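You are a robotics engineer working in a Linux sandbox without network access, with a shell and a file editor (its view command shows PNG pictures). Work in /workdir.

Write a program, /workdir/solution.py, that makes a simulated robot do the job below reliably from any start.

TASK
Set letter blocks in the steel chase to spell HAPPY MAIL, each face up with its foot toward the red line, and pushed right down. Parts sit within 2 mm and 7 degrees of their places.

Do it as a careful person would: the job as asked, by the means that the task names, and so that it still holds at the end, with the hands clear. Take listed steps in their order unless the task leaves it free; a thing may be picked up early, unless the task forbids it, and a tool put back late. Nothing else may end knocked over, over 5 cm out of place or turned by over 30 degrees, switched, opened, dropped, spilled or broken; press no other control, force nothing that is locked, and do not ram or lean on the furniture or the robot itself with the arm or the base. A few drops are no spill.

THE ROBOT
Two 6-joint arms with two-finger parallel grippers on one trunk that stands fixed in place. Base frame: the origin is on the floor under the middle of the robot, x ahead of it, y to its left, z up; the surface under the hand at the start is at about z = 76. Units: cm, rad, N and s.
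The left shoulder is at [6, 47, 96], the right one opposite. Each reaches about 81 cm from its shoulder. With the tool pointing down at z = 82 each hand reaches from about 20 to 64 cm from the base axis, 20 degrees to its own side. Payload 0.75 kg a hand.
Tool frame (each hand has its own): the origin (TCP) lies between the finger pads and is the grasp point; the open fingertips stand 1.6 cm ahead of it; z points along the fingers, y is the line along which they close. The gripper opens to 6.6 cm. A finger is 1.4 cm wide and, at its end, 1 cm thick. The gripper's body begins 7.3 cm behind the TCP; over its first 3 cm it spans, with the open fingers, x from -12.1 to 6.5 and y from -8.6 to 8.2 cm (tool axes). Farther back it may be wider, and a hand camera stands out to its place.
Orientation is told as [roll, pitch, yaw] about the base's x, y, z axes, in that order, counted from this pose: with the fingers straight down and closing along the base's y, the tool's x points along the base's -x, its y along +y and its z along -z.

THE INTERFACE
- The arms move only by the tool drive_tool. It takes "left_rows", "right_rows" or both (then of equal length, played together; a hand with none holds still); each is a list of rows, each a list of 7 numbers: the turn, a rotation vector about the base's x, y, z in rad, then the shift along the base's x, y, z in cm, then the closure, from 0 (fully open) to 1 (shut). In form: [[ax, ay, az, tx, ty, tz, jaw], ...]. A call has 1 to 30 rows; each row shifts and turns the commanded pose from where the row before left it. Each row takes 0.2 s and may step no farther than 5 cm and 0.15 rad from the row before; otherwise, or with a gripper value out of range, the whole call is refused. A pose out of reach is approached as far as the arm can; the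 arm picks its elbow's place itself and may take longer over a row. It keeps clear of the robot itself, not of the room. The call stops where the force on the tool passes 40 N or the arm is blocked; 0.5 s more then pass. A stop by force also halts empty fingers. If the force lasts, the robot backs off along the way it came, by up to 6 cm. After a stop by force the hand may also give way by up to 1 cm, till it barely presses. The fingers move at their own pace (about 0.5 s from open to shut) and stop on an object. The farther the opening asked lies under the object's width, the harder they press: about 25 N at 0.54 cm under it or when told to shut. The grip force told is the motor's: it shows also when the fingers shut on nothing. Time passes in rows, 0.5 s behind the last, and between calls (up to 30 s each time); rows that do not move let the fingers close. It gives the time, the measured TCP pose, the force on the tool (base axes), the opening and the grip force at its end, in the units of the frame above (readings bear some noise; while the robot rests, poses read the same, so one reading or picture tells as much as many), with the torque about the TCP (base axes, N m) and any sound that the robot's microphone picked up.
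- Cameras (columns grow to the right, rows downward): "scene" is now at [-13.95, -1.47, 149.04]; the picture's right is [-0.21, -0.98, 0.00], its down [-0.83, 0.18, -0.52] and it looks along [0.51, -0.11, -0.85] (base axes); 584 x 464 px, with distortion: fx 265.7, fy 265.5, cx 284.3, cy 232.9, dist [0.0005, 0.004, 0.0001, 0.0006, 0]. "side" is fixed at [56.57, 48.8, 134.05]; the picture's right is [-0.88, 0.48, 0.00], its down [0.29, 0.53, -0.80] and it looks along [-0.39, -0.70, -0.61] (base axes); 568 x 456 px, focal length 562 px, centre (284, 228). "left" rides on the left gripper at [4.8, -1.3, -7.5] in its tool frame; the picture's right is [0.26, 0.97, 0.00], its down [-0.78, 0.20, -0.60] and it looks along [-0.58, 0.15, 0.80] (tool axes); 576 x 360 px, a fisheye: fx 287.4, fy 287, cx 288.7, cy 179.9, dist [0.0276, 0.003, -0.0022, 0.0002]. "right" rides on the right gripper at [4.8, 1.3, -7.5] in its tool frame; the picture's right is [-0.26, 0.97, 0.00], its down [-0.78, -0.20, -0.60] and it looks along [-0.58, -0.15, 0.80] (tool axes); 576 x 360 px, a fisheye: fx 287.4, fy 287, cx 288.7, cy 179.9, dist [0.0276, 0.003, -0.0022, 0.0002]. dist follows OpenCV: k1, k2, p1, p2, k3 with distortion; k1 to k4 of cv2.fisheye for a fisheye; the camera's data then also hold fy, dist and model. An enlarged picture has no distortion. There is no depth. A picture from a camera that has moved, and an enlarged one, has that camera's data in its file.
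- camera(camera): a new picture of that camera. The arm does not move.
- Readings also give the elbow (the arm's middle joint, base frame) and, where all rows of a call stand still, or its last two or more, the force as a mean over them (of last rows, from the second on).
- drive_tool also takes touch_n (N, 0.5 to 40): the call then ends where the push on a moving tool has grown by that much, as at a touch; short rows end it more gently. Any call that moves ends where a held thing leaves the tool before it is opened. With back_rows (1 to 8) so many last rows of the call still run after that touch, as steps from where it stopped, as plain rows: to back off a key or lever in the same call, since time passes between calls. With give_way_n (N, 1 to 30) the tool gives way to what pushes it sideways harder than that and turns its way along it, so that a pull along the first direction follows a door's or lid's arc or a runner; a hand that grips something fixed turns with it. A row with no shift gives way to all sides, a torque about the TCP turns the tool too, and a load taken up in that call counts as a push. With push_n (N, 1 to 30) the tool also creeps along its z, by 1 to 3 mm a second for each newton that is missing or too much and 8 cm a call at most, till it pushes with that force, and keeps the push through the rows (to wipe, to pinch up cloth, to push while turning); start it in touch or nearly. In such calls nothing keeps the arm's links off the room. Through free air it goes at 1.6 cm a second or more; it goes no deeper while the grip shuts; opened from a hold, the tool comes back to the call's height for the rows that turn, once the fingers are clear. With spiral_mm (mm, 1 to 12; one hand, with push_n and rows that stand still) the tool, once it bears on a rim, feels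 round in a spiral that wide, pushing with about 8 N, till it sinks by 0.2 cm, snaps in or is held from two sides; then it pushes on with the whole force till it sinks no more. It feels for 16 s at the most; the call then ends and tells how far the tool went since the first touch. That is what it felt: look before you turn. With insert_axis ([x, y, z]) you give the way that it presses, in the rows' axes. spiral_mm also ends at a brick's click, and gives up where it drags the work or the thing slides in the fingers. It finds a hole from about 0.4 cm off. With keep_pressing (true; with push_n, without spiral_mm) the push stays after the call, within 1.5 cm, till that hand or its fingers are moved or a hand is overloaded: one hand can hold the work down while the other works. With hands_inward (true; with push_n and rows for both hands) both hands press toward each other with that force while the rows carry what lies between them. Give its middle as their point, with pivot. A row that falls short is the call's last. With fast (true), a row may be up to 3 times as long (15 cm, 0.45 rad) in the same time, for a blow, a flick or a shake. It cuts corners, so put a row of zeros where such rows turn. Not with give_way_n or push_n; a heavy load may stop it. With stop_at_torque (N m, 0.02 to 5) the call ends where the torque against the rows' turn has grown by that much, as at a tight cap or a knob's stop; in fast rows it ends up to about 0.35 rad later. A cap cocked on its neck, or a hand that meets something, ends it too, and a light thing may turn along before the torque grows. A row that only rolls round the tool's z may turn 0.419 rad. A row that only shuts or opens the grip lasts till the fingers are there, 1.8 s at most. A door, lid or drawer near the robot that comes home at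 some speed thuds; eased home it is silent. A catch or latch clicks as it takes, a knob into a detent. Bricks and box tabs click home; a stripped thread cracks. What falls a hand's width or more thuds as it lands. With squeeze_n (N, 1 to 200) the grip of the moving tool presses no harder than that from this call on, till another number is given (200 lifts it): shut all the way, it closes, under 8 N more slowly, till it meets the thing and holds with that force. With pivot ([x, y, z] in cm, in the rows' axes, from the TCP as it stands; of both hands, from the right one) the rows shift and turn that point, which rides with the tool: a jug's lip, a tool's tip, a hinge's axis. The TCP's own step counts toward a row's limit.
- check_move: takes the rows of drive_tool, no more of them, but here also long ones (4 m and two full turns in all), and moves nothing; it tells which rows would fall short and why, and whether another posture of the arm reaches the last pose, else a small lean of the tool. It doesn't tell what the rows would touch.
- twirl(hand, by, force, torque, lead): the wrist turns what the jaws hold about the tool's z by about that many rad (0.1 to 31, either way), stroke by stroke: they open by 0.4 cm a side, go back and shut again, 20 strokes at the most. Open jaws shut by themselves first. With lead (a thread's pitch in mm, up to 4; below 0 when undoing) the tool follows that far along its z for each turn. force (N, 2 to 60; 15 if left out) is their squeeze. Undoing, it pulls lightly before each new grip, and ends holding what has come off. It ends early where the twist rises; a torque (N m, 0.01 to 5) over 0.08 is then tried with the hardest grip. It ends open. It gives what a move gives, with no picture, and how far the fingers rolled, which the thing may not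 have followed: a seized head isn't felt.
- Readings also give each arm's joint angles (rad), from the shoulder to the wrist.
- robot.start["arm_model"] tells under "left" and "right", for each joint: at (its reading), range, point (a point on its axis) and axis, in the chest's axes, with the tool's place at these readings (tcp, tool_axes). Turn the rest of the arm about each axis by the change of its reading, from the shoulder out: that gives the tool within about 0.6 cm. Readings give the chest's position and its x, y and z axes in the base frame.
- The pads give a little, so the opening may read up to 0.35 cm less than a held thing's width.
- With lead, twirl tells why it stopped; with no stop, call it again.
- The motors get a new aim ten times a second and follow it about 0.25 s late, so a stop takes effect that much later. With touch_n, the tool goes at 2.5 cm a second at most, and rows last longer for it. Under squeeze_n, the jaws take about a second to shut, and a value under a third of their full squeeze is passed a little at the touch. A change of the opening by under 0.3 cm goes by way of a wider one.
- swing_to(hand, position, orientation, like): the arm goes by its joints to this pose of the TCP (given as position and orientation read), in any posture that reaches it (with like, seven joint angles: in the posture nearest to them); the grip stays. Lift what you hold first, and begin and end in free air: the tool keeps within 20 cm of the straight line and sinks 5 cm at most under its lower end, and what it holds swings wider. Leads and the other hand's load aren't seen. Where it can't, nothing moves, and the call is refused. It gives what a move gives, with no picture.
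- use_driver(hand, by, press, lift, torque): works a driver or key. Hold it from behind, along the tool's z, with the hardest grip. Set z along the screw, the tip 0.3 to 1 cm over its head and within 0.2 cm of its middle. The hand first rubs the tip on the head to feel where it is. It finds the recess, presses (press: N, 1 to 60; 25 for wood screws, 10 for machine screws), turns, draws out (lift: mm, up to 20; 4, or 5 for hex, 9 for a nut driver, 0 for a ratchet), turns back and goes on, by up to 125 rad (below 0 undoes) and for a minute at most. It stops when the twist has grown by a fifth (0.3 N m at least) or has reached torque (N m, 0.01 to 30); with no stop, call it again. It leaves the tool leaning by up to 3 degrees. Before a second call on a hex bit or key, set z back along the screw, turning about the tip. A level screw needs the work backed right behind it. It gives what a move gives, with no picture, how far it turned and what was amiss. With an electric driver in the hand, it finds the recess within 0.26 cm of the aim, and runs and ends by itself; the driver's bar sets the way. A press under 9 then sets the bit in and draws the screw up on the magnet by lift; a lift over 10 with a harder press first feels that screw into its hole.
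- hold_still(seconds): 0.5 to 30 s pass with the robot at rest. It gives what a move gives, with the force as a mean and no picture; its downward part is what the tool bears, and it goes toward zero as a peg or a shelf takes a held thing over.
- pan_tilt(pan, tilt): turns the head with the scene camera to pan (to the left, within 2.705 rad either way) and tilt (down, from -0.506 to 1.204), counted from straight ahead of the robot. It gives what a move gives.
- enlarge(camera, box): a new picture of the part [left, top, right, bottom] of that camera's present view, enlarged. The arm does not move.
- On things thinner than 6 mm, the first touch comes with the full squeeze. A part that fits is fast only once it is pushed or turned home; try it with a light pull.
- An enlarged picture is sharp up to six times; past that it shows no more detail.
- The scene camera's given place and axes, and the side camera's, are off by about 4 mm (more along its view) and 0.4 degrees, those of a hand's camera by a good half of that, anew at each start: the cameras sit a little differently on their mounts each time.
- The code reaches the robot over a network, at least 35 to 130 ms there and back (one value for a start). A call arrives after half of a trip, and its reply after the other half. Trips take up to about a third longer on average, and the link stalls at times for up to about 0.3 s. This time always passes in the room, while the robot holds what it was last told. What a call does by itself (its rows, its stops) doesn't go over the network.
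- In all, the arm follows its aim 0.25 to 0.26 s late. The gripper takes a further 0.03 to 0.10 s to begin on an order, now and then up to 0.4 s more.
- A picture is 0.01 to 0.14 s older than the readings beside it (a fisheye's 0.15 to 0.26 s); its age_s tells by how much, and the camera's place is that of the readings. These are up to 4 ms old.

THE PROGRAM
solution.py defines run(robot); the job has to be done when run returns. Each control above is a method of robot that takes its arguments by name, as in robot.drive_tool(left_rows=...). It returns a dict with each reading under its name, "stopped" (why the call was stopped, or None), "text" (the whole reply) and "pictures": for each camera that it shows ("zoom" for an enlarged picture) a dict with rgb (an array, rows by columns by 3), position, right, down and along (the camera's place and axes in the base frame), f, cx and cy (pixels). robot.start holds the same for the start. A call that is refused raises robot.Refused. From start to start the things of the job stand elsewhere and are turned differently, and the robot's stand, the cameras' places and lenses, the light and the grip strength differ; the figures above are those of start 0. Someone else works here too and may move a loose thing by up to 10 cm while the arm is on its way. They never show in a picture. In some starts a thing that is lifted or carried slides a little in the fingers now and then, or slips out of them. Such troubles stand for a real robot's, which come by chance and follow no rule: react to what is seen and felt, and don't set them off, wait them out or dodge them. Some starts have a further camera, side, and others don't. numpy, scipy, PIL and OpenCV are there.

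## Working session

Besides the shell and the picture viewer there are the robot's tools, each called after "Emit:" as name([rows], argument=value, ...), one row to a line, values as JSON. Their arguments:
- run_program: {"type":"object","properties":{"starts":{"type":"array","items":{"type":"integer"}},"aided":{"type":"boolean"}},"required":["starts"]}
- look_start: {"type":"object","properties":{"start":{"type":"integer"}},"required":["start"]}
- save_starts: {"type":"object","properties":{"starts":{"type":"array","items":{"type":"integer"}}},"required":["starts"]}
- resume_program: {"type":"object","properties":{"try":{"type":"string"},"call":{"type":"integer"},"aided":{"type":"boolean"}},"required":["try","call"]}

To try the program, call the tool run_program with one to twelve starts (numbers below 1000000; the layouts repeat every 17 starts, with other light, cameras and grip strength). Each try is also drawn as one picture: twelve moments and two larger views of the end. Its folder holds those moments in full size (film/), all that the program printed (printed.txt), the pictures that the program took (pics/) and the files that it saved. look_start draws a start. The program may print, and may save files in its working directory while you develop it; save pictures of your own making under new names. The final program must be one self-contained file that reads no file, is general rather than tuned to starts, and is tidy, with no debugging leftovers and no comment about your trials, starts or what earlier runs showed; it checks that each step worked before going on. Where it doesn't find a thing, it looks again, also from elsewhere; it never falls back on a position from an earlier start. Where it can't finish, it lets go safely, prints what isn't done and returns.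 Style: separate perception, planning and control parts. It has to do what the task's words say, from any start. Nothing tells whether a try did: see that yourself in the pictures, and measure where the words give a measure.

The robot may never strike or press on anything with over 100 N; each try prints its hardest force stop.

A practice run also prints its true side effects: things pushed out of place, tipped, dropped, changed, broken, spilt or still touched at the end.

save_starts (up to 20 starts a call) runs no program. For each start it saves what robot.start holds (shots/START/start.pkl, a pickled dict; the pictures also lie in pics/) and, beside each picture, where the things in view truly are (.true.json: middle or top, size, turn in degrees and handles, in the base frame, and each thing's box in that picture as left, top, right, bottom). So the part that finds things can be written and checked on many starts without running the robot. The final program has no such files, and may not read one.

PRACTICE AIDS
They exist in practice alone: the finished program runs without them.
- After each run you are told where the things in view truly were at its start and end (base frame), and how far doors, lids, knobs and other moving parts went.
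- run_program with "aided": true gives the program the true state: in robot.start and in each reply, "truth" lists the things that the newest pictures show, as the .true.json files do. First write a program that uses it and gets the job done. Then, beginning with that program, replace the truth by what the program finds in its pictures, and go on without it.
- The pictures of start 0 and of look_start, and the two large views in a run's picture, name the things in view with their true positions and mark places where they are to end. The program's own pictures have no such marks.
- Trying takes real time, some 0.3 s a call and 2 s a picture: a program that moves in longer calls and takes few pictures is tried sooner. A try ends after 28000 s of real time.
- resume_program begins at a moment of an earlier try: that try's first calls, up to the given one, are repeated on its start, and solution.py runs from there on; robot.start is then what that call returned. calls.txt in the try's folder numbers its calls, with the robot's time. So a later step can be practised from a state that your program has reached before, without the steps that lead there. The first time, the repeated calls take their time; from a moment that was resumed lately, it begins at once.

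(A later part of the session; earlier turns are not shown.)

View /workdir/pics/a.png

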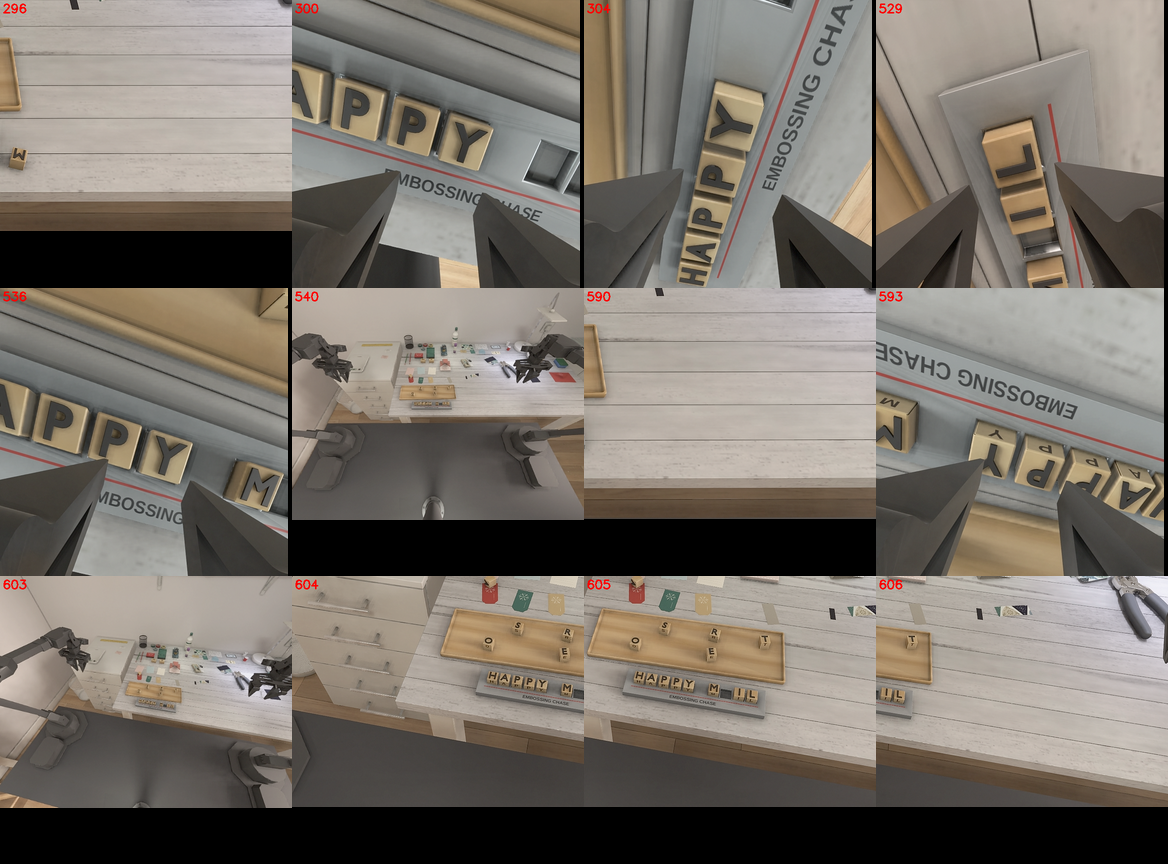

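```bash
cd /workdir; wc -l src/*; cat build.sh; cat /tmp/g1.txt /tmp/g2.txt | tail; ls -la /tmp/grab*; cat src/a_geometry.py src/b_things.py
```

```text
  140 src/a_geometry.py
  103 src/b_things.py
  329 src/c_vision.py
  236 src/d_survey.py
  160 src/e_handeye.py
  225 src/f_planning.py
  178 src/g_control.py
  348 src/h_job.py
 1719 total
#!/bin/bash
cd /workdir
cat src/[a-z]_*.py > solution.py
if [ "$1" = dev ]; then
  python3 -c "print('HOOKS = ' + repr(open('dev/hooks.py').read() + (open('dev/provoke.py').read() if '$2' else '')))" >> solution.py
  [ -n "$2" ] && echo "PROVOKE = $(cat $2)" >> solution.py
  cat dev/wrap.py >> solution.py
fi
python3 -m py_compile solution.py && wc -l solution.py
-rw-r--r-- 1 agent agent 554 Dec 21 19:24 /tmp/grab_018_start0.txt
-rw-r--r-- 1 agent agent 201 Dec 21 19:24 /tmp/grab_018_start14.txt
-rw-r--r-- 1 agent agent 400 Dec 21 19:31 /tmp/grab_018_start5.txt
"""Sets letter blocks into the steel chase so that they spell HAPPY MAIL.

Lengths are in cm and angles in rad. A pose is a 4 x 4 matrix.
"""
import itertools
from collections import Counter
from dataclasses import dataclass, replace

import cv2
import numpy as np
from scipy.ndimage import gaussian_filter, map_coordinates
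from scipy.spatial import ConvexHull
from scipy.spatial.transform import Rotation

# ======================================================================
# Geometry
# ======================================================================

X, Y, Z = np.eye(3)
FINGERS_DOWN = np.diag([-1.0, 1.0, -1.0, 1.0])


def frame(shift=(0, 0, 0), turn=(0, 0, 0)):
    pose = np.eye(4)
    pose[:3, :3] = cv2.Rodrigues(np.array(turn, float))[0]
    pose[:3, 3] = shift
    return pose


def inverse(pose):
    result = np.eye(4)
    result[:3, :3] = pose[:3, :3].T
    result[:3, 3] = -pose[:3, 3] @ pose[:3, :3]
    return result


def carry(pose, points):
    return np.asarray(points, float) @ pose[:3, :3].T + pose[:3, 3]


def turn_of(matrix):
    return Rotation.from_matrix(matrix[:3, :3]).as_rotvec()


def nudged(pose, step):
    """The pose shifted by step[:3] and turned by step[3:], in its own axes."""
    return pose @ frame(step[:3], step[3:])


def step_to(pose, other):
    """The step with which nudged() takes the pose to the other."""
    change = inverse(pose) @ other
    return np.r_[change[:3, 3], turn_of(change)]


def raised(pose, height):
    return frame(height * Z) @ pose


def heading(pose):
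    return np.arctan2(pose[1, 0], pose[0, 0])


def tilt(pose):
    """The angle between the pose's z and the upright."""
    return np.arccos(np.clip(pose[2, 2], -1, 1))


def lean_of(tool):
    """How far a tool pose is turned from straight down about the line along which the fingers close."""
    return np.arctan2(tool[2, 0], -tool[2, 2])


def wrap(angle):
    return (angle + np.pi) % (2 * np.pi) - np.pi


def unit(vectors):
    return vectors / np.maximum(np.linalg.norm(vectors, axis=-1, keepdims=True), 1e-9)


def box_corners(xs, ys, zs):
    return np.array(list(itertools.product(xs, ys, zs)), float)


def tool_reading(reply, side):
    turn = Rotation.from_euler("xyz", reply[side + "_orientation"]).as_rotvec()
    return frame(reply[side + "_position"], turn) @ FINGERS_DOWN


class Chain:
    """Kinematics of an arm: waist, shoulder, elbow and a roll-pitch-roll wrist."""

    JOINTS = [0, 1, 3, 4, 5, 6]

    def __init__(self, start, side):
        model = start["arm_model"][side]
        points = np.array(model["point"])[self.JOINTS]
        angles = np.array(model["at"])[self.JOINTS]
        self.limits = np.array(model["range"])[self.JOINTS]
        self.shoulder = start["chest position"] + points[1] @ np.array(start["chest axes"])
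        upper = points[2] - points[1]
        self.upper = np.linalg.norm(upper)
        self.crank = np.arctan2(upper[:2] @ unit((points[4] - points[1])[:2]), upper[2]) - angles[1]
        self.mirror = np.sign(model["axis"][0][2])
        self.fore = np.linalg.norm(points[4] - points[2])
        self.hand = np.linalg.norm(model["tcp"] - points[4])

    def as_told(self, q):
        """The joint angles as the robot counts them."""
        return np.insert(q * [self.mirror, 1, 1, self.mirror, 1, self.mirror], 2, 0)

    def reach(self, q):
        """Level distances from the shoulder to the elbow and to the wrist."""
        elbow = self.upper * np.sin(q[1] + self.crank)
        return elbow, elbow + self.fore * np.sin(q[1] + q[2])

    def pose(self, q):
        out = self.reach(q)[1]
        up = self.upper * np.cos(q[1] + self.crank) + self.fore * np.cos(q[1] + q[2])
        wrist = self.shoulder + [out * np.cos(q[0]), out * np.sin(q[0]), up]
        return (frame(wrist, q[0] * Z) @ frame(turn=(q[1] + q[2]) * Y) @ frame(turn=q[3] * Z)
                @ frame(turn=q[4] * Y) @ frame(self.hand * Z, q[5] * Z))

    def stretch(self, pose):
        """Distance from the shoulder to the wrist, as a share of the greatest."""
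        return np.linalg.norm(carry(pose, -self.hand * Z) - self.shoulder) / (self.upper + self.fore)

    def solve(self, pose):
        """Joint angles for a pose, elbow up; beyond reach the arm is straight."""
        arm = carry(pose, -self.hand * Z) - self.shoulder
        waist = np.arctan2(arm[1], arm[0])
        cosine = (arm @ arm - self.upper ** 2 - self.fore ** 2) / (2 * self.upper * self.fore)
        bend = np.arccos(np.clip(cosine, -1, 1))
        upper = (np.arctan2(np.hypot(arm[0], arm[1]), arm[2])
                 - np.arctan2(self.fore * np.sin(bend), self.upper + self.fore * np.cos(bend)))
        w = (frame(turn=waist * Z) @ frame(turn=(upper + bend) * Y)).T @ pose
        return np.array([waist, upper - self.crank, bend + self.crank, np.arctan2(w[1, 2], w[0, 2]),
                         np.arccos(np.clip(w[2, 2], -1, 1)), np.arctan2(w[2, 1], -w[2, 0])])


# ======================================================================
# The things of the job
# ======================================================================

TEXT, BLANK = "HAPPY MAIL", "a toppled block"
TABLE_Z = 76.0
WORK_AREA = (20.0, 60.0, -44.0, 36.0)

# A block's frame lies in the middle of its letter's face, y toward the letter's head.
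BLOCK_HALF, BLOCK_HEIGHT, BLOCK_ROUNDING, RELIEF = 1.0, 2.33, 0.08, 0.125
BLOCK_CORNERS = box_corners((-BLOCK_HALF, BLOCK_HALF), (-BLOCK_HALF, BLOCK_HALF), (0, -BLOCK_HEIGHT))
BLOCK_CENTRE = -BLOCK_HEIGHT / 2 * Z

# The chase's frame lies in the middle of its top, x along the text, y away from the red line.
CHASE_HALF, CHASE_HEIGHT, PITCH = (13.75, 2.885), 1.43, 2.45
POCKET_Y, POCKET_DEPTH, POCKET_HALF, CHAMFER = 0.59, 0.9, 1.04, 0.1
POCKET_X = {slot: (slot - 4.5) * PITCH for slot, letter in enumerate(TEXT) if letter != " "}
LINE_Y, LINE_HALF = -1.197, (12.41, 0.067)

TRAY_HALF, TRAY_FLOOR, TRAY_RIM = (20.5, 6.75), 0.4, 1.1

# Outlines of the raised letters as x y pairs in 0.01 cm; a hole follows after a bar.
LETTER_OUTLINES = {
    "A": "-11 79 11 79 80 -79 46 -79 27 -36 -27 -36 -46 -79 -80 -79 | 0 29 13 -6 -13 -6",
    "E": "-48 79 48 79 48 49 -15 49 -15 15 45 15 45 -14 -15 -14 -15 -49 48 -49 48 -78 -48 -78",
    "H": "-68 79 -35 79 -35 15 35 15 35 79 68 79 68 -79 35 -79 35 -15 -35 -15 -35 -79 -68 -79",
    "I": "-16.5 79 16.5 79 16.5 -79 -16.5 -79",
    "L": "-49.5 79 -17 79 -17 -48.5 49.5 -48.5 49.5 -79 -49.5 -79",
    "M": "-74 -79 -74 79 -46 79 0 23 46 79 74 79 74 -79 41 -79 41 22 4 -22 -4 -22 -41 22 -41 -79",
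    "O": "81 0 75 31 57 57 31 74 0 80 -31 74 -57 57 -75 31 -81 0 -75 -31 -57 -57 -31 -74 0 -80 31 -74 57 -57 75 -31"
         " | 49 0 42 24 24 42 0 49 -24 42 -42 24 -49 0 -42 -24 -24 -42 0 -49 24 -42 42 -24",
    "P": "-52 79 0 79 20 77 33 71 44 60 50 47 52 32 49 16 43 4 30 -8 16 -14 -19 -15 -19 -79 -52 -79"
         " | -19 51 3 51 15 45 19 33 15 21 3 15 -19 15",
    "R": "-65 79 -20 80 -5 78 10 72 22 62 29 47 31 26 26 10 14 -4 64 -78 25 -78 -17 -14 -32 -14 -32 -78 -65 -78"
         " | -32 50 -14 50 -3 44 0 32 -4 20 -14 14 -32 14",
    "S": "6 78 -13 76 -30 70 -40 59 -46 38 -40 10 -26 -3 5 -22 14 -35 8 -47 -10 -49 -28 -40 -46 -20 -46 -61 -34 -71"
         " -12 -78 12 -76 27 -70 37 -60 44 -38 37 -8 21 7 -9 27 -15 39 -5 49 12 47 39 27 39 65 21 75",
    "T": "-67 79 67 79 67 48 16 48 16 -79 -16 -79 -16 48 -67 48",
    "Y": "-76 79 -37 79 0 32 37 79 76 79 16 1 16 -79 -16 -79 -16 1",
}

# The straight-sided letters of the words EMBOSSING CHASE on the chase's margin, and where each begins.
PRINT_OUTLINES = {
    "A": "0 0 23 64 38 64 61 0 48 0 42 16 19 16 13 0 | 22 26 30.5 52 39 26",
    "E": "0 0 0 64 50 64 50 54 13 54 13 37 47 37 47 27 13 27 13 10 52 10 52 0",
    "H": "0 0 0 64 13 64 13 38 41 38 41 64 54 64 54 0 41 0 41 27 13 27 13 0",
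    "I": "0 0 0 64 13 64 13 0",
    "M": "0 0 0 64 18 64 32 18 46 64 64 64 64 0 52 0 52 48 37 0 27 0 12 48 12 0",
    "N": "0 0 0 64 15 64 42 17 42 64 54 64 54 0 39 0 12 47 12 0",
}
PRINT_Y = -2.43
PRINT_X = [("E", -4.52), ("M", -3.905), ("I", -0.55), ("N", -0.28), ("H", 2.005), ("A", 2.635), ("E", 3.935)]

# A finger in the tool's axes, y counted outward from its inner face.
FULL_OPENING, FINGERTIP = 6.6, np.array([0.35, 0, 1.64])
FINGER_EDGES = [((0.65, 0.0, 1.64), (0.0, 0.0, 1.64)),
                ((-0.25, 0.02, 1.36), (-2.18, 0.55, -4.0)),
                ((1.47, 1.54, -1.5), (0.9, 0.37, 1.29))]
FINGER_BLADE = [(0.85, 0, 1.64), (-0.15, 0, 1.64), (0.85, 0.26, 1.6), (-0.15, 0.26, 1.6),
                (2.0, 2.6, -4.1), (2.1, 0.5, -3.9), (-2.2, 0.55, -4.0), (-2.2, 2.6, -4.0)]
FINGER_KNUCKLE = [(x, y, z) for y in (0.6, 1.7, 2.8)
                  for x, z in ((2.1, -3.8), (2.8, -4.4), (3.05, -4.9), (2.8, -5.8), (-1.0, -7.0), (-2.2, -4.0))]


def seat(slot):
    """The pose, in the chase's frame, of a block pushed right down."""
    return frame((POCKET_X[slot], POCKET_Y, BLOCK_HEIGHT - POCKET_DEPTH))


def stand(place, quarter):
    """The pose, in the chase's frame, of a block that stands on the margin in front of a place of the text."""
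    return frame(((place - 4.5) * PITCH, -1.85, BLOCK_HEIGHT), quarter * np.pi / 2 * Z)


def standing(pose):
    """The pose that a block falls into from standing tipped on an edge."""
    corners = carry(pose, BLOCK_CORNERS)
    edge = corners[np.argsort(corners[:, 2])[:2]].mean(0)
    return frame(edge, tilt(pose) * unit(np.cross(pose[:3, 2], Z))) @ frame(-edge) @ pose


def lying(pose):
    """The pose of a block that lies where one stands at the given pose, with its face where that has its foot."""
    return pose @ frame((BLOCK_HALF - BLOCK_HEIGHT) * Z, np.pi / 2 * X) @ frame(-BLOCK_CENTRE)


@dataclass(eq=False)
class Block:
    """A block; a toppled one is a BLANK that stands in its place, and the side with its face counts as the foot."""
    letter: str
    pose: np.ndarray
    foot_known: bool = True

    @classmethod
    def as_seen(cls, letter, pose):
        """A block known by its top alone, which for some leaves the foot open."""
        return cls(letter, pose, foot_known=letter not in ("H", "I", BLANK))

    @property
    def upright(self):
        return tilt(self.pose) < 0.2
```

```bash
cd /workdir; cat src/c_vision.py src/d_survey.py
```

```text
# ======================================================================
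# Perception: fitting known shapes to pictures
# ======================================================================

# The change of colour across an edge, from its left to its right.
DARK_TO_LIGHT = np.array([0.5, 0.4, 0.1])
INK_TO_WOOD = np.array([0.9, 0.1, -0.5])
RED_TO_GREY = np.array([-0.5, 0.6, 0.3])
ANY_CHANGE = np.zeros(3)


def sample(image, pixels):
    flat = pixels.reshape(-1, pixels.shape[-2], 2).astype(np.float32)
    values = cv2.remap(image, flat, None, cv2.INTER_LINEAR, borderMode=cv2.BORDER_CONSTANT)
    return values.reshape(pixels.shape[:-1] + image.shape[2:])


def redness(rgb):
    red, green, blue = np.moveaxis(rgb, -1, 0)
    return np.maximum(red - 2 * green + blue, 0) / (red + green + blue + 20)


def warmth(rgb):
    return (rgb[..., 0] - rgb[..., 2]) / (rgb.sum(-1) + 20)


def brightness(rgb):
    return np.log(rgb @ DARK_TO_LIGHT.astype(np.float32) + 10)


def grid(xs, ys):
    return np.stack([*np.meshgrid(xs, ys), np.zeros((len(ys), len(xs)))], -1)


def rectangle(x, y, half_x, half_y):
    return np.array([(-1, -1), (1, -1), (1, 1), (-1, 1)]) * [half_x, half_y] + [x, y]


def along_lines(lines, spacing, margin=0.0):
    """Evenly spaced points on (start, end) lines, and the lines' directions there."""
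    points, tangents = [], []
    for start, end in np.array(lines, float):
        length = np.linalg.norm(end - start)
        count = max(1, round((length - 2 * margin) / spacing))
        ways = margin + (np.arange(count) + 0.5) / count * (length - 2 * margin)
        points.append(start + np.outer(ways / length, end - start))
        tangents.append(np.tile((end - start) / length, (count, 1)))
    return np.vstack(points), np.vstack(tangents)


def along_outlines(loops, spacing, margin=0.0):
    loops = [np.c_[corners, np.zeros(len(corners))] for corners in loops]
    return along_lines([line for loop in loops for line in zip(loop, np.roll(loop, -1, 0))], spacing, margin)


def joined_edges(*groups):
    """Joins (points, tangents, colour change) groups into three arrays."""
    return (np.vstack([g[0] for g in groups]), np.vstack([g[1] for g in groups]),
            np.vstack([np.tile(g[2], (len(g[0]), 1)) for g in groups]))


class View:
    """A picture and its camera. Points are given in the camera's axes."""

    def __init__(self, picture):
        axes = np.transpose([picture["right"], picture["down"], picture["along"]])
        self.pose = frame(picture["position"], turn_of(axes))
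        self.focal = np.array([picture["f"], picture.get("fy", picture["f"])])
        self.centre = np.array([picture["cx"], picture["cy"]])
        self.fisheye = picture["dist"] if picture.get("model") == "fisheye" else None
        self.rgb = picture["rgb"].astype(np.float32)
        self.clear = np.zeros(self.rgb.shape[:2], np.float32)
        self.clear[3:-3, 3:-3] = 1

    def project(self, points):
        side, depth = points[..., :2], np.maximum(points[..., 2:], 0.05)
        if self.fisheye is None:
            return side / depth * self.focal + self.centre
        angle = np.arctan2(np.linalg.norm(side, axis=-1, keepdims=True), depth)
        radius = angle * np.polyval([*self.fisheye[::-1], 1], angle ** 2)
        return unit(side) * radius * self.focal + self.centre

    def cover(self, corners):
        """Marks what lies behind a convex body as hidden."""
        corners = ((corners[:, None] + corners) / 2).reshape(-1, 3)
        hull = cv2.convexHull(np.clip(self.project(corners), -2e4, 2e4).astype(np.int32))
        cv2.fillConvexPoly(self.clear, hull, 0)
        cv2.polylines(self.clear, [hull], True, 0, 5)

    def colours(self, points):
        """The colours at the points, and whether each is in plain sight."""
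        pixels = self.project(points)
        return sample(self.rgb, pixels), sample(self.clear, pixels) > 0.99


class Lettering:
    """Dark letters on a plane, from (outline, x, y) items."""

    def __init__(self, items):
        self.loops = []
        for outline, x, y in items:
            for number, text in enumerate(outline.split("|")):
                loop = np.array(text.split(), np.float32).reshape(-1, 2) / 100
                anticlockwise = cv2.contourArea(loop, oriented=True) > 0
                self.loops.append((loop if anticlockwise == (number == 0) else loop[::-1]) + [x, y])
        self.outline, self.tangents = along_outlines(self.loops, 0.07, 0.04)

    def ink(self, points):
        """The share of letter, from 0 to 1, at points of the plane."""
        drawing = np.zeros((1000, 1000), np.float32)
        cv2.fillPoly(drawing, [np.int32(np.round(loop * 100 + 500)) for loop in self.loops], 1)
        return sample(cv2.GaussianBlur(drawing, (0, 0), 5), points[..., :2] * 100 + 500)


class LetterShape(Lettering):
    """A letter block, of which so much of the height shows."""

    SLACK, LEAST_SCORE = 0.1, 1.42
    FACE = grid(*[np.linspace(-0.86, 0.86, 17)] * 2).reshape(-1, 3) - RELIEF / 2 * Z

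    def __init__(self, letter, shown_height):
        super().__init__([(LETTER_OUTLINES[letter], 0, 0)])
        self.shown_height = shown_height
        self.bare = 1 - self.ink(self.FACE)

    def patterns(self, eye):
        return [(warmth, self.FACE, self.bare)]

    def edges(self, eye):
        wall_seen = ((eye - self.outline) * np.cross(self.tangents, Z)).sum(1) > 0
        letter = self.outline - RELIEF * np.outer(wall_seen, Z)
        return joined_edges((letter, self.tangents, INK_TO_WOOD), (*self.silhouette(eye), ANY_CHANGE))

    def silhouette(self, eye):
        middle = -(BLOCK_HEIGHT + RELIEF) / 2 * Z
        core = np.array([BLOCK_HALF, BLOCK_HALF, (BLOCK_HEIGHT - RELIEF) / 2]) - BLOCK_ROUNDING
        points, tangents = [], []
        for one, two in itertools.combinations([X, Y, Z, -X, -Y, -Z], 2):
            tangent, centre = np.cross(one, two), middle + (one + two) * core
            if tangent.any() and ((eye - centre) @ one) * ((eye - centre) @ two) < 0:
                outward = unit(np.cross(tangent, eye - centre))
                centre = centre + BLOCK_ROUNDING * outward * np.sign(outward @ (one + two))
                points.append(centre + np.outer(np.linspace(-0.8, 0.8, 11), tangent))
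                tangents.append(np.tile(tangent, (11, 1)))
        shown = np.vstack(points)[:, 2] > -self.shown_height
        return np.vstack(points)[shown], np.vstack(tangents)[shown]


class ChaseShape:
    """The chase with its pockets, its red line and its print."""

    SLACK, LEAST_SCORE = 0.35, 0.9

    def __init__(self):
        pockets = [rectangle(x, POCKET_Y, POCKET_HALF, POCKET_HALF) for x in POCKET_X.values()]
        self.walls, self.tangents = along_outlines(pockets, 0.15, 0.12)
        self.outward = np.cross(self.tangents, Z)
        self.line = along_outlines([rectangle(0, LINE_Y, *LINE_HALF)], 0.2)
        self.line_ends = along_lines([[(end * LINE_HALF[0], LINE_Y - end * 0.03, 0),
                                       (end * LINE_HALF[0], LINE_Y + end * 0.03, 0)] for end in (-1, 1)], 0.002)
        self.rim = along_outlines([rectangle(0, 0, *CHASE_HALF)], 0.3, 0.2)
        self.print = Lettering([(PRINT_OUTLINES[letter], x, PRINT_Y) for letter, x in PRINT_X])
        self.strip = grid(np.arange(-13.25, 13.3, 0.5), LINE_Y + np.array([-0.4, 0, 0.4])).reshape(-1, 3)

    @staticmethod
    def inset(points):
        """How far points lie inside the nearest pocket."""
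        along = np.abs(points[..., :1] - list(POCKET_X.values())).min(-1)
        return POCKET_HALF - np.maximum(along, np.abs(points[..., 1] - POCKET_Y))

    def hollow(self, points):
        """The share of pocket, from 0 to 1, at points of the top."""
        return np.clip(0.5 + self.inset(points) / 0.4, 0, 1)

    @staticmethod
    def red(points):
        return np.exp(-((points[..., 1] - LINE_Y) / 0.2) ** 2) * (np.abs(points[..., 0]) < LINE_HALF[0])

    def patterns(self, eye):
        inside, outside = (self.walls[::3] + way * self.outward[::3] for way in (-0.2, 0.18))
        signs = np.repeat([-1.0, 1.0], len(inside))
        return [(brightness, np.vstack([inside - 0.1 * Z, outside]), signs), (redness, self.strip, self.red(self.strip))]

    def edges(self, eye):
        slant = ((eye - self.walls) * self.outward).sum(1) / eye[2]
        mouths, floors = self.walls + CHAMFER * self.outward, self.walls - POCKET_DEPTH * Z
        brinks = np.where((slant[:, None] > 0) & (slant[:, None] < 1), self.walls - CHAMFER * Z, mouths)
        floor_seen = (slant < -0.05) & (self.inset(floors + (eye - floors) * POCKET_DEPTH / eye[2]) > 0.04)
        rim, along_rim = self.rim
        foot_seen = ((eye - rim) * np.cross(along_rim, Z)).sum(1) > 0.1 * eye[2]
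        return joined_edges((brinks, self.tangents, DARK_TO_LIGHT),
                            (rim[foot_seen] - CHASE_HEIGHT * Z, along_rim[foot_seen], ANY_CHANGE),
                            (floors[floor_seen], self.tangents[floor_seen], -DARK_TO_LIGHT),
                            (self.print.outline, self.print.tangents, DARK_TO_LIGHT),
                            (*self.line, RED_TO_GREY), (*self.line_ends, RED_TO_GREY), (*self.rim, ANY_CHANGE))


class FingersShape:
    """The two fingers at an opening, in the tool's frame."""

    def __init__(self, opening):
        self.opening = opening
        points, tangents = along_lines(FINGER_EDGES, 0.15)
        self.points = np.vstack([self.placed(points, side) for side in (-1, 1)])
        self.tangents = np.vstack([tangents * [side, 1, side] for side in (-1, 1)])

    def placed(self, points, side):
        return (np.array(points) + self.opening / 2 * Y) * [1, side, 1]

    def bodies(self):
        return [self.placed(part, side) for part in (FINGER_BLADE, FINGER_KNUCKLE) for side in (-1, 1)]

    def edges(self, eye):
        return joined_edges((self.points, self.tangents, DARK_TO_LIGHT))

    def patterns(self, eye):
        across = 0.15 * unit(np.cross(self.tangents, eye - self.points))
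        signs = np.repeat([1.0, -1.0], len(across))
        return [(brightness, np.vstack([self.points + across, self.points - across]), signs)]


LETTERS = {letter: LetterShape(letter, np.inf) for letter in LETTER_OUTLINES}
SUNK_LETTERS = {letter: LetterShape(letter, BLOCK_HEIGHT - POCKET_DEPTH) for letter in LETTER_OUTLINES}
CHASE = ChaseShape()


def correlation(seen, expected, weights):
    """Weighted correlation along the last axis; low where little is in sight."""
    total = weights.sum(-1, keepdims=True) + 1e-6
    seen = seen - (seen * weights).sum(-1, keepdims=True) / total
    expected = expected - (expected * weights).sum(-1, keepdims=True) / total
    norm = np.sqrt((weights * seen ** 2).sum(-1) * (weights * expected ** 2).sum(-1)) + 1e-6
    return (weights * seen * expected).sum(-1) / norm * np.minimum(total[..., 0] / 40, 1)


def search(view, patterns, prior, spread, draws=1500):
    """The pose, drawn from around the prior, at which the patterns match best, and that match."""
    rng = np.random.default_rng(0)
    values, vectors = np.linalg.eigh(spread)
    root = vectors * np.sqrt(np.maximum(values, 0))
    pixels_per_cm = view.focal[0] / np.linalg.norm(prior[:3, 3])
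    best = np.zeros((1, 6))
    for width, blur in ((1.0, 0.14), (0.4, 0.11), (0.16, 0.08), (0.06, 0.06)):
        tried = np.repeat(best, draws // len(best), 0)
        tried = np.vstack([best, tried + width * rng.normal(size=tried.shape)])
        steps = tried @ root.T
        turns = (prior[:3, :3] @ Rotation.from_rotvec(steps[:, 3:]).as_matrix()).astype(np.float32)
        origins = carry(prior, steps[:, None, :3]).astype(np.float32)
        match = 0
        for feature, points, expected in patterns:
            image = gaussian_filter(feature(view.rgb), blur * pixels_per_cm)
            pixels = view.project(points.astype(np.float32) @ turns.transpose(0, 2, 1) + origins)
            match = match + correlation(sample(image, pixels), expected, sample(view.clear, pixels)) / len(patterns)
        order = np.argsort(0.002 * (tried ** 2).sum(1) - match)
        best, draws = tried[order[:max(2, int(30 * width))]], min(draws, 900)
    return nudged(prior, root @ best[0]), float(match[order[0]])


def find_edges(view, pixels, along, changes, radius):
    """The clearest edges near each pixel: how far to its right they lie, and how well they show (0 to 1)."""
    offsets = np.arange(-radius - 1, radius + 1.1, 0.25)
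    lines = pixels[:, None] + offsets[:, None] * along[:, None, ::-1] * [-1, 1]
    smooth = cv2.GaussianBlur(view.rgb, (0, 0), 0.6)
    profile = sum(sample(smooth, lines + shift * along[:, None]) for shift in (-2, -1, 0, 1, 2)) / 5
    slope = profile[:, 6:] - profile[:, :-6]
    unsigned = np.linalg.norm(slope, axis=-1) * 0.6 + np.abs(slope[..., 0] - slope[..., 2])
    response = np.where(changes.any(1)[:, None], (slope * changes[:, None]).sum(-1), unsigned)
    strength = np.maximum(response[:, 1:-1] - 2, 0) * (sample(view.clear, lines[:, 4:-4]) > 0.99)
    strength *= (response[:, 1:-1] >= response[:, :-2]) & (response[:, 1:-1] > response[:, 2:])
    peaks = np.argsort(-strength, 1)[:, :2 + int(radius / 4)]
    strength = np.take_along_axis(strength, peaks, 1)
    return offsets[4:-4][peaks], strength / (strength + 10)


@dataclass
class Sighting:
    """A thing's pose in the camera's axes, how firmly the picture fixes it, and the share of its edges found."""
    pose: np.ndarray
    information: np.ndarray
    support: float


def fit(view, shape, prior, spread, pose, slack=0.15):
    """Lays the shape's edges on the picture's, from many first guesses within about the slack of the pose."""
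    rng = np.random.default_rng(0)
    stiffness = np.linalg.inv(spread + 1e-7 * np.eye(6))
    distance = min(np.linalg.norm(pose[:3, 3]), 14.0)
    for radius, tries in ((max(4, round(slack * view.focal[0] / distance)), 80), (3, 8), (2, 1)):
        points, tangents, changes = shape.edges(inverse(pose)[:3, 3])
        pixels = view.project(carry(pose, points))
        shown = sample(view.clear, pixels) > 0.99
        if shown.sum() < 12:
            return Sighting(pose, np.zeros((6, 6)), 0.0)
        points, tangents, changes, pixels = points[shown], tangents[shown], changes[shown], pixels[shown]
        along = unit(view.project(carry(pose, points + 0.01 * tangents)) - pixels)
        offsets, quality = find_edges(view, pixels, along, changes, radius)
        moved = np.stack([view.project(carry(nudged(pose, 1e-4 * axis), points)) - pixels for axis in np.eye(6)], 1)
        slopes = (moved * along[:, None, ::-1] * [-1, 1]).sum(-1) / 1e-4
        leeway = np.linalg.inv(stiffness + slopes.T @ slopes / len(slopes) / (0.35 * radius) ** 2)
        steps = rng.normal(size=(tries, 6)) @ np.linalg.cholesky(leeway).T
        steps[0] = 0
        off_prior = step_to(prior, pose)
        for blur in np.geomspace(min(2.5, radius / 2), 0.7, 10):
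            matches = quality * np.exp(-0.5 * ((offsets - (steps @ slopes.T)[..., None]) / blur) ** 2)
            totals = matches.sum(-1) + 0.25
            information = (slopes.T * (1 - 0.25 / totals)[:, None]) @ slopes / (2 * blur ** 2)
            pulls = ((matches * offsets).sum(-1) / totals) @ slopes / (2 * blur ** 2) - stiffness @ off_prior
            steps = np.linalg.solve(information + stiffness, pulls[..., None])[..., 0]
        best = np.argmax(np.log(totals).sum(1) - ((steps + off_prior) @ stiffness * (steps + off_prior)).sum(1))
        pose = nudged(pose, steps[best])
    found = matches[best].sum(-1)[changes.any(1)] > 0.1
    return Sighting(pose, information[best], found.sum() / max(len(found), 25))


def recognise(view, shape, prior, spread):
    """A sighting of the shape near the prior, or None where it doesn't show."""
    wide = np.trace(spread[:3, :3]) > 0.5
    guess, match = search(view, shape.patterns(inverse(prior)[:3, 3]), prior, spread, 4000 if wide else 900)
    sighting = fit(view, shape, prior, spread, guess, shape.SLACK)
    return sighting if match + sighting.support > shape.LEAST_SCORE else None


def variances(shift, turn, pivot=(0, 0, 0)):
    """The spread of a pose that may be shifted, and turned about a point, by about so much."""
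    lever = np.eye(6)
    lever[:3, 3:] = np.cross(pivot, np.eye(3)).T
    return lever @ np.diag(np.r_[np.broadcast_to(shift, 3), np.broadcast_to(turn, 3)] ** 2) @ lever.T


# ======================================================================
# Perception: the table as the head's camera shows it
# ======================================================================

@dataclass
class Scene:
    """Where the things are. Phantoms are blocks that were believed to be there and weren't found from near by."""
    chase: np.ndarray
    tray: np.ndarray
    loose: list
    placed: dict
    phantoms: list

    @property
    def blocks(self):
        return self.loose + list(self.placed.values())

    @property
    def empty_slots(self):
        return [slot for slot in POCKET_X if slot not in self.placed]

    @property
    def lost_letters(self):
        """The letters that are still needed and not known to lie anywhere."""
        return list(Counter(TEXT[slot] for slot in self.empty_slots) - Counter(block.letter for block in self.loose))

    def floor(self, points):
        """The height of the table, the tray or the chase under the points."""
        height = CHASE_HEIGHT * within(self.chase, CHASE_HALF, points)
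        if self.tray is not None:
            height = height + TRAY_RIM * within(self.tray, TRAY_HALF, points)
            height = height - (TRAY_RIM - TRAY_FLOOR) * within(self.tray, np.subtract(TRAY_HALF, 0.6), points)
        return TABLE_Z + height

    def shape_of(self, letter, pose):
        """How a block at this pose looks: whole, or with its lower part in a pocket."""
        sunk = pose[2, 3] < self.chase[2, 3] + BLOCK_HEIGHT - 0.05 and within(self.chase, CHASE_HALF, pose[:3, 3])
        return (SUNK_LETTERS if sunk else LETTERS)[letter]

    def is_new(self, block):
        def distance(other):
            return np.linalg.norm((block.pose - other.pose)[:2, 3])

        return (all(distance(other) > 1.7 for other in self.blocks)
                and all(distance(other) > 0.8 for other in self.phantoms if other.letter == block.letter))

    def add_letters(self, views):
        """Takes in the upright blocks that the pictures show."""
        plan = Plan(views, TABLE_Z + TRAY_FLOOR + BLOCK_HEIGHT)
        seats = {slot: self.chase @ seat(slot) for slot in POCKET_X}
        for block in plan.find_letters([goal[:2, 3] for goal in seats.values()]):
            spot = block.pose[:3, 3]
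            slot = next((slot for slot, goal in seats.items() if within(goal, (0.35, 0.35), spot)), None)
            block.pose[:3, 3] = plan.lifted(spot, self.floor(spot) + BLOCK_HEIGHT if slot is None else seats[slot][2, 3])
            if self.is_new(block) and slot is None:
                self.loose.append(block)
            elif self.is_new(block):
                self.placed[slot] = block

    def add_blanks(self, views):
        """Takes in what may be toppled blocks."""
        plan = Plan(views, TABLE_Z + TRAY_FLOOR + 2 * BLOCK_HALF)
        for pose in plan.find_blanks(0.62):
            floor = self.floor(pose[:3, 3])
            pose[:3, 3] = *plan.lifted(pose[:3, 3], floor + 2 * BLOCK_HALF)[:2], floor + BLOCK_HEIGHT
            if self.is_new(block := Block.as_seen(BLANK, pose)):
                self.loose.append(block)

    def recall(self, earlier):
        """Takes over the set blocks that are now hidden, and which way round those that haven't moved stand."""
        for slot, block in earlier.placed.items():
            if slot not in self.placed and any(within(block.pose, (1.9, 3.5), b.pose[:3, 3]) for b in self.loose):
                self.placed[slot] = block
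                self.loose = [b for b in self.loose if not within(block.pose, (1, 1), b.pose[:3, 3])]
        known = [block for block in earlier.blocks if block.foot_known]
        for block, old in itertools.product(self.blocks, known):
            turn = wrap(heading(block.pose) - heading(old.pose))
            if (not block.foot_known and block.letter == old.letter and abs(np.sin(turn)) < 0.3
                    and within(old.pose, (0.6, 0.6), block.pose[:3, 3])):
                block.pose = block.pose @ frame(turn=np.pi * (abs(turn) > 2) * Z)
                block.foot_known = True

    def proofread(self):
        """Counts a block as loose where it sits in the wrong pocket or the wrong way round."""
        for slot, block in list(self.placed.items()):
            turn = wrap(heading(block.pose) - heading(self.chase))
            if block.letter != TEXT[slot] or abs(turn if block.foot_known else np.sin(turn)) > 0.3:
                self.loose.append(self.placed.pop(slot))


def within(pose, half, points):
    return (np.abs(carry(inverse(pose), points)[..., :2]) < half).all(-1)


def zoom_boxes(view, count=3):
    """Overlapping parts of a picture that together cover the work area."""
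    corners = box_corners(WORK_AREA[:2], WORK_AREA[2:], [TABLE_Z + BLOCK_HEIGHT])
    pixels = view.project(carry(inverse(view.pose), corners))
    (left, top), (right, bottom) = np.maximum(pixels.min(0), 0), np.minimum(pixels.max(0), view.rgb.shape[1::-1])
    width = (right - left) / (count - 0.3)
    return [[int(x), int(top), int(x + width), int(bottom)] for x in np.linspace(left, right - width, count)]


class Plan:
    """The work area redrawn from straight above, true to scale at one height."""

    STEP = 0.08

    def __init__(self, views, height):
        self.height, self.eye = height, views[0].pose[:3, 3]
        self.origin = np.array(WORK_AREA[::2])
        points = grid(np.arange(*WORK_AREA[:2], self.STEP), np.arange(*WORK_AREA[2:], self.STEP)) + height * Z
        self.rgb, self.shown = np.full(points.shape, 100, np.float32), np.zeros(points.shape[:2], np.float32)
        for view in views:
            colours, shown = view.colours(carry(inverse(view.pose), points))
            self.rgb[shown], self.shown[shown] = colours[shown], 1

    def read(self, image, points):
        return sample(image, (points[..., :2] - self.origin) / self.STEP)

    def lifted(self, spot, height):
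        """Where something truly is that shows at a spot of the plan but lies at another height."""
        return self.eye + (spot - self.eye) * (height - self.eye[2]) / (self.height - self.eye[2])

    def find_plate(self, half, drawings, near=None):
        """The pose at which (feature, drawing) pairs of a large flat thing match best, and that match."""
        if near is None:
            step, centre, reach, yaws = 0.3, np.mean(np.reshape(WORK_AREA, (2, 2)), 1), 32.0, np.arange(-180, 180, 3)
        else:
            step, centre, reach, yaws = 0.08, near[:2, 3], 1.0, np.degrees(heading(near)) + np.arange(-3, 3.1, 0.25)
        images = [gaussian_filter(feature(self.rgb), 0.7 * step / self.STEP) for feature, _ in drawings]
        own = grid(*[step * np.arange(-round(h / step), round(h / step) + 1) for h in half])
        templates = [cv2.GaussianBlur(draw(own).astype(np.float32), (0, 0), 0.7) for _, draw in drawings]
        field = grid(*[step * np.arange(-round((h + reach) / step), round((h + reach) / step) + 1) for h in half])
        best = (None, -1)
        for yaw in np.radians(yaws):
            points = carry(frame((*centre, self.height), yaw * Z), field)
            match = np.mean([steady_match(self.read(image, points), template)
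                             for image, template in zip(images, templates)], 0)
            row, column = np.unravel_index(match.argmax(), match.shape)
            if match.max() > best[1]:
                best = (frame(points[row + len(own) // 2, column + own.shape[1] // 2], yaw * Z), match.max())
        return best

    def find_chase(self):
        def bare_steel(rgb):
            return brightness(rgb) - 4 * warmth(rgb)

        pockets, line = (bare_steel, lambda points: -CHASE.hollow(points)), (redness, CHASE.red)
        rough, match = self.find_plate((CHASE_HALF[0], 1.9), [pockets, line])
        lettering = (brightness, lambda points: -CHASE.print.ink(points))
        return self.find_plate(CHASE_HALF, [lettering, line], rough)[0] if match > 0.4 else None

    def find_tray(self):
        half, board = np.add(TRAY_HALF, 1.5), (warmth, lambda points: (np.abs(points[..., :2]) < TRAY_HALF).all(-1))
        tray, match = self.find_plate(half, [board], self.find_plate(half, [board])[0])
        return tray if match > 0.5 else None

    def ink_spots(self):
        """Places where something dark and narrow lies on wood."""
        light = gaussian_filter(self.rgb @ DARK_TO_LIGHT.astype(np.float32), 0.7)
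        closed = cv2.morphologyEx(light, cv2.MORPH_CLOSE, np.ones((11, 11)))
        ink = gaussian_filter(np.maximum(1 - light / (closed + 5) - 0.25, 0), 0.5 / self.STEP)
        wood = gaussian_filter(warmth(self.rgb), 0.5 / self.STEP)
        rows, columns = np.nonzero((ink == cv2.dilate(ink, np.ones((15, 15)))) & (ink > 0.045) & (wood > 0.02))
        return np.c_[columns, rows] * self.STEP + self.origin

    def find_letters(self, likely_spots):
        """The blocks whose letters face up, the surest first."""
        image, wood = gaussian_filter(brightness(self.rgb), 0.5), warmth(self.rgb)
        face = LetterShape.FACE
        drawings = np.array([shape.bare for shape in LETTERS.values()])
        drawings = unit(drawings - drawings.mean(1, keepdims=True))
        found = []
        for spot in np.vstack([likely_spots, self.ink_spots()]):
            yaws = np.radians(np.arange(0, 360, 10))
            for shifts in (np.linspace(-0.72, 0.72, 13), np.linspace(-0.12, 0.12, 7)):
                tried = box_corners(spot[0] + shifts, spot[1] + shifts, yaws)
                points = (tried[:, 0] + 1j * tried[:, 1])[:, None] + np.outer(np.exp(1j * tried[:, 2]), face @ [1, 1j, 0])
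                seen = self.read(image, np.stack([points.real, points.imag], -1))
                match = unit(seen - seen.mean(1, keepdims=True)) @ drawings.T
                best, letter = np.unravel_index(match.argmax(), match.shape)
                spot, yaws = tried[best, :2], tried[best, 2] + np.radians(np.arange(-8, 9, 2))
            pose = frame((*spot, self.height), tried[best, 2] * Z)
            name = list(LETTERS)[letter]
            contrast = np.polyfit(LETTERS[name].bare, seen[best], 1)[0]
            bare = self.read(wood, carry(pose, face))[drawings[letter] > 0]
            if match.max() > 0.8 and contrast > 0.68 and np.median(bare) > 0.05:
                found.append((match.max(), name, pose))
        return [Block.as_seen(name, pose) for _, name, pose in sorted(found, key=lambda item: -item[0])]

    def find_blanks(self, least_score):
        """The poses of plain wooden squares of a block's size, as toppled blocks show them, the clearest first."""
        light = brightness(self.rgb)
        detail = gaussian_filter(light, 0.8) - gaussian_filter(light, 2.0)
        slopes = np.dstack(np.gradient(detail)[::-1] * cv2.erode(self.shown, np.ones((9, 9))))
        patch, yaws = grid(*[self.STEP * np.arange(-20, 21)] * 2), np.radians(np.arange(0, 90, 6))
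        scores = np.ones((len(yaws), *light.shape), np.float32)
        for (number, yaw), quarter in itertools.product(enumerate(yaws), range(4)):
            axes = frame(turn=(yaw + quarter * np.pi / 2) * Z)[:3, :2].astype(np.float32)
            out, along = np.moveaxis(patch @ axes, -1, 0)
            stroke, edge, inside = (mask / mask.sum() for mask in (
                np.exp(-(out / 0.05) ** 2) * (np.abs(along) < 0.3),
                np.exp(-((out - 1.03) / 0.1) ** 2) * (np.abs(along) < 0.8),
                np.maximum(np.abs(out), np.abs(along)) < 0.7))
            lines = np.minimum(100 * np.abs(cv2.filter2D(slopes @ axes[:2, 0], -1, stroke)), 1)
            scores[number] *= np.maximum(cv2.filter2D(lines, -1, edge - 0.7 * inside), 0)
        colour = cv2.blur(self.rgb, (13, 13))
        best = scores.max(0) ** 0.25 * (warmth(colour) > 0.06) * (redness(colour) < 0.03)
        rows, columns = np.nonzero((best == cv2.dilate(best, np.ones((31, 31)))) & (best > least_score))
        return [frame((*(self.origin + self.STEP * np.array([column, row])), self.height),
                      yaws[scores[:, row, column].argmax()] * Z)
                for row, column in sorted(zip(rows, columns), key=lambda spot: -best[spot])]


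def steady_match(image, template):
    """Correlation with a template at each place; low where the image is nearly even."""
    match = cv2.matchTemplate(image, template, cv2.TM_CCOEFF_NORMED)
    product = cv2.matchTemplate(image, template, cv2.TM_CCOEFF) / template.size / template.std()
    return np.where(product > 0.003, match, 0)


def read_scene(views, earlier):
    """The chase, the tray and the blocks in the head camera's pictures; None without the chase."""
    chase = Plan(views, TABLE_Z + CHASE_HEIGHT).find_chase()
    if chase is None:
        return None
    scene = Scene(chase, Plan(views, TABLE_Z + TRAY_FLOOR).find_tray(), [], {}, earlier.phantoms if earlier else [])
    scene.add_letters(views)
    if earlier is not None:
        scene.recall(earlier)
    scene.proofread()
    if scene.lost_letters:
        scene.add_blanks(views)
    return scene
```

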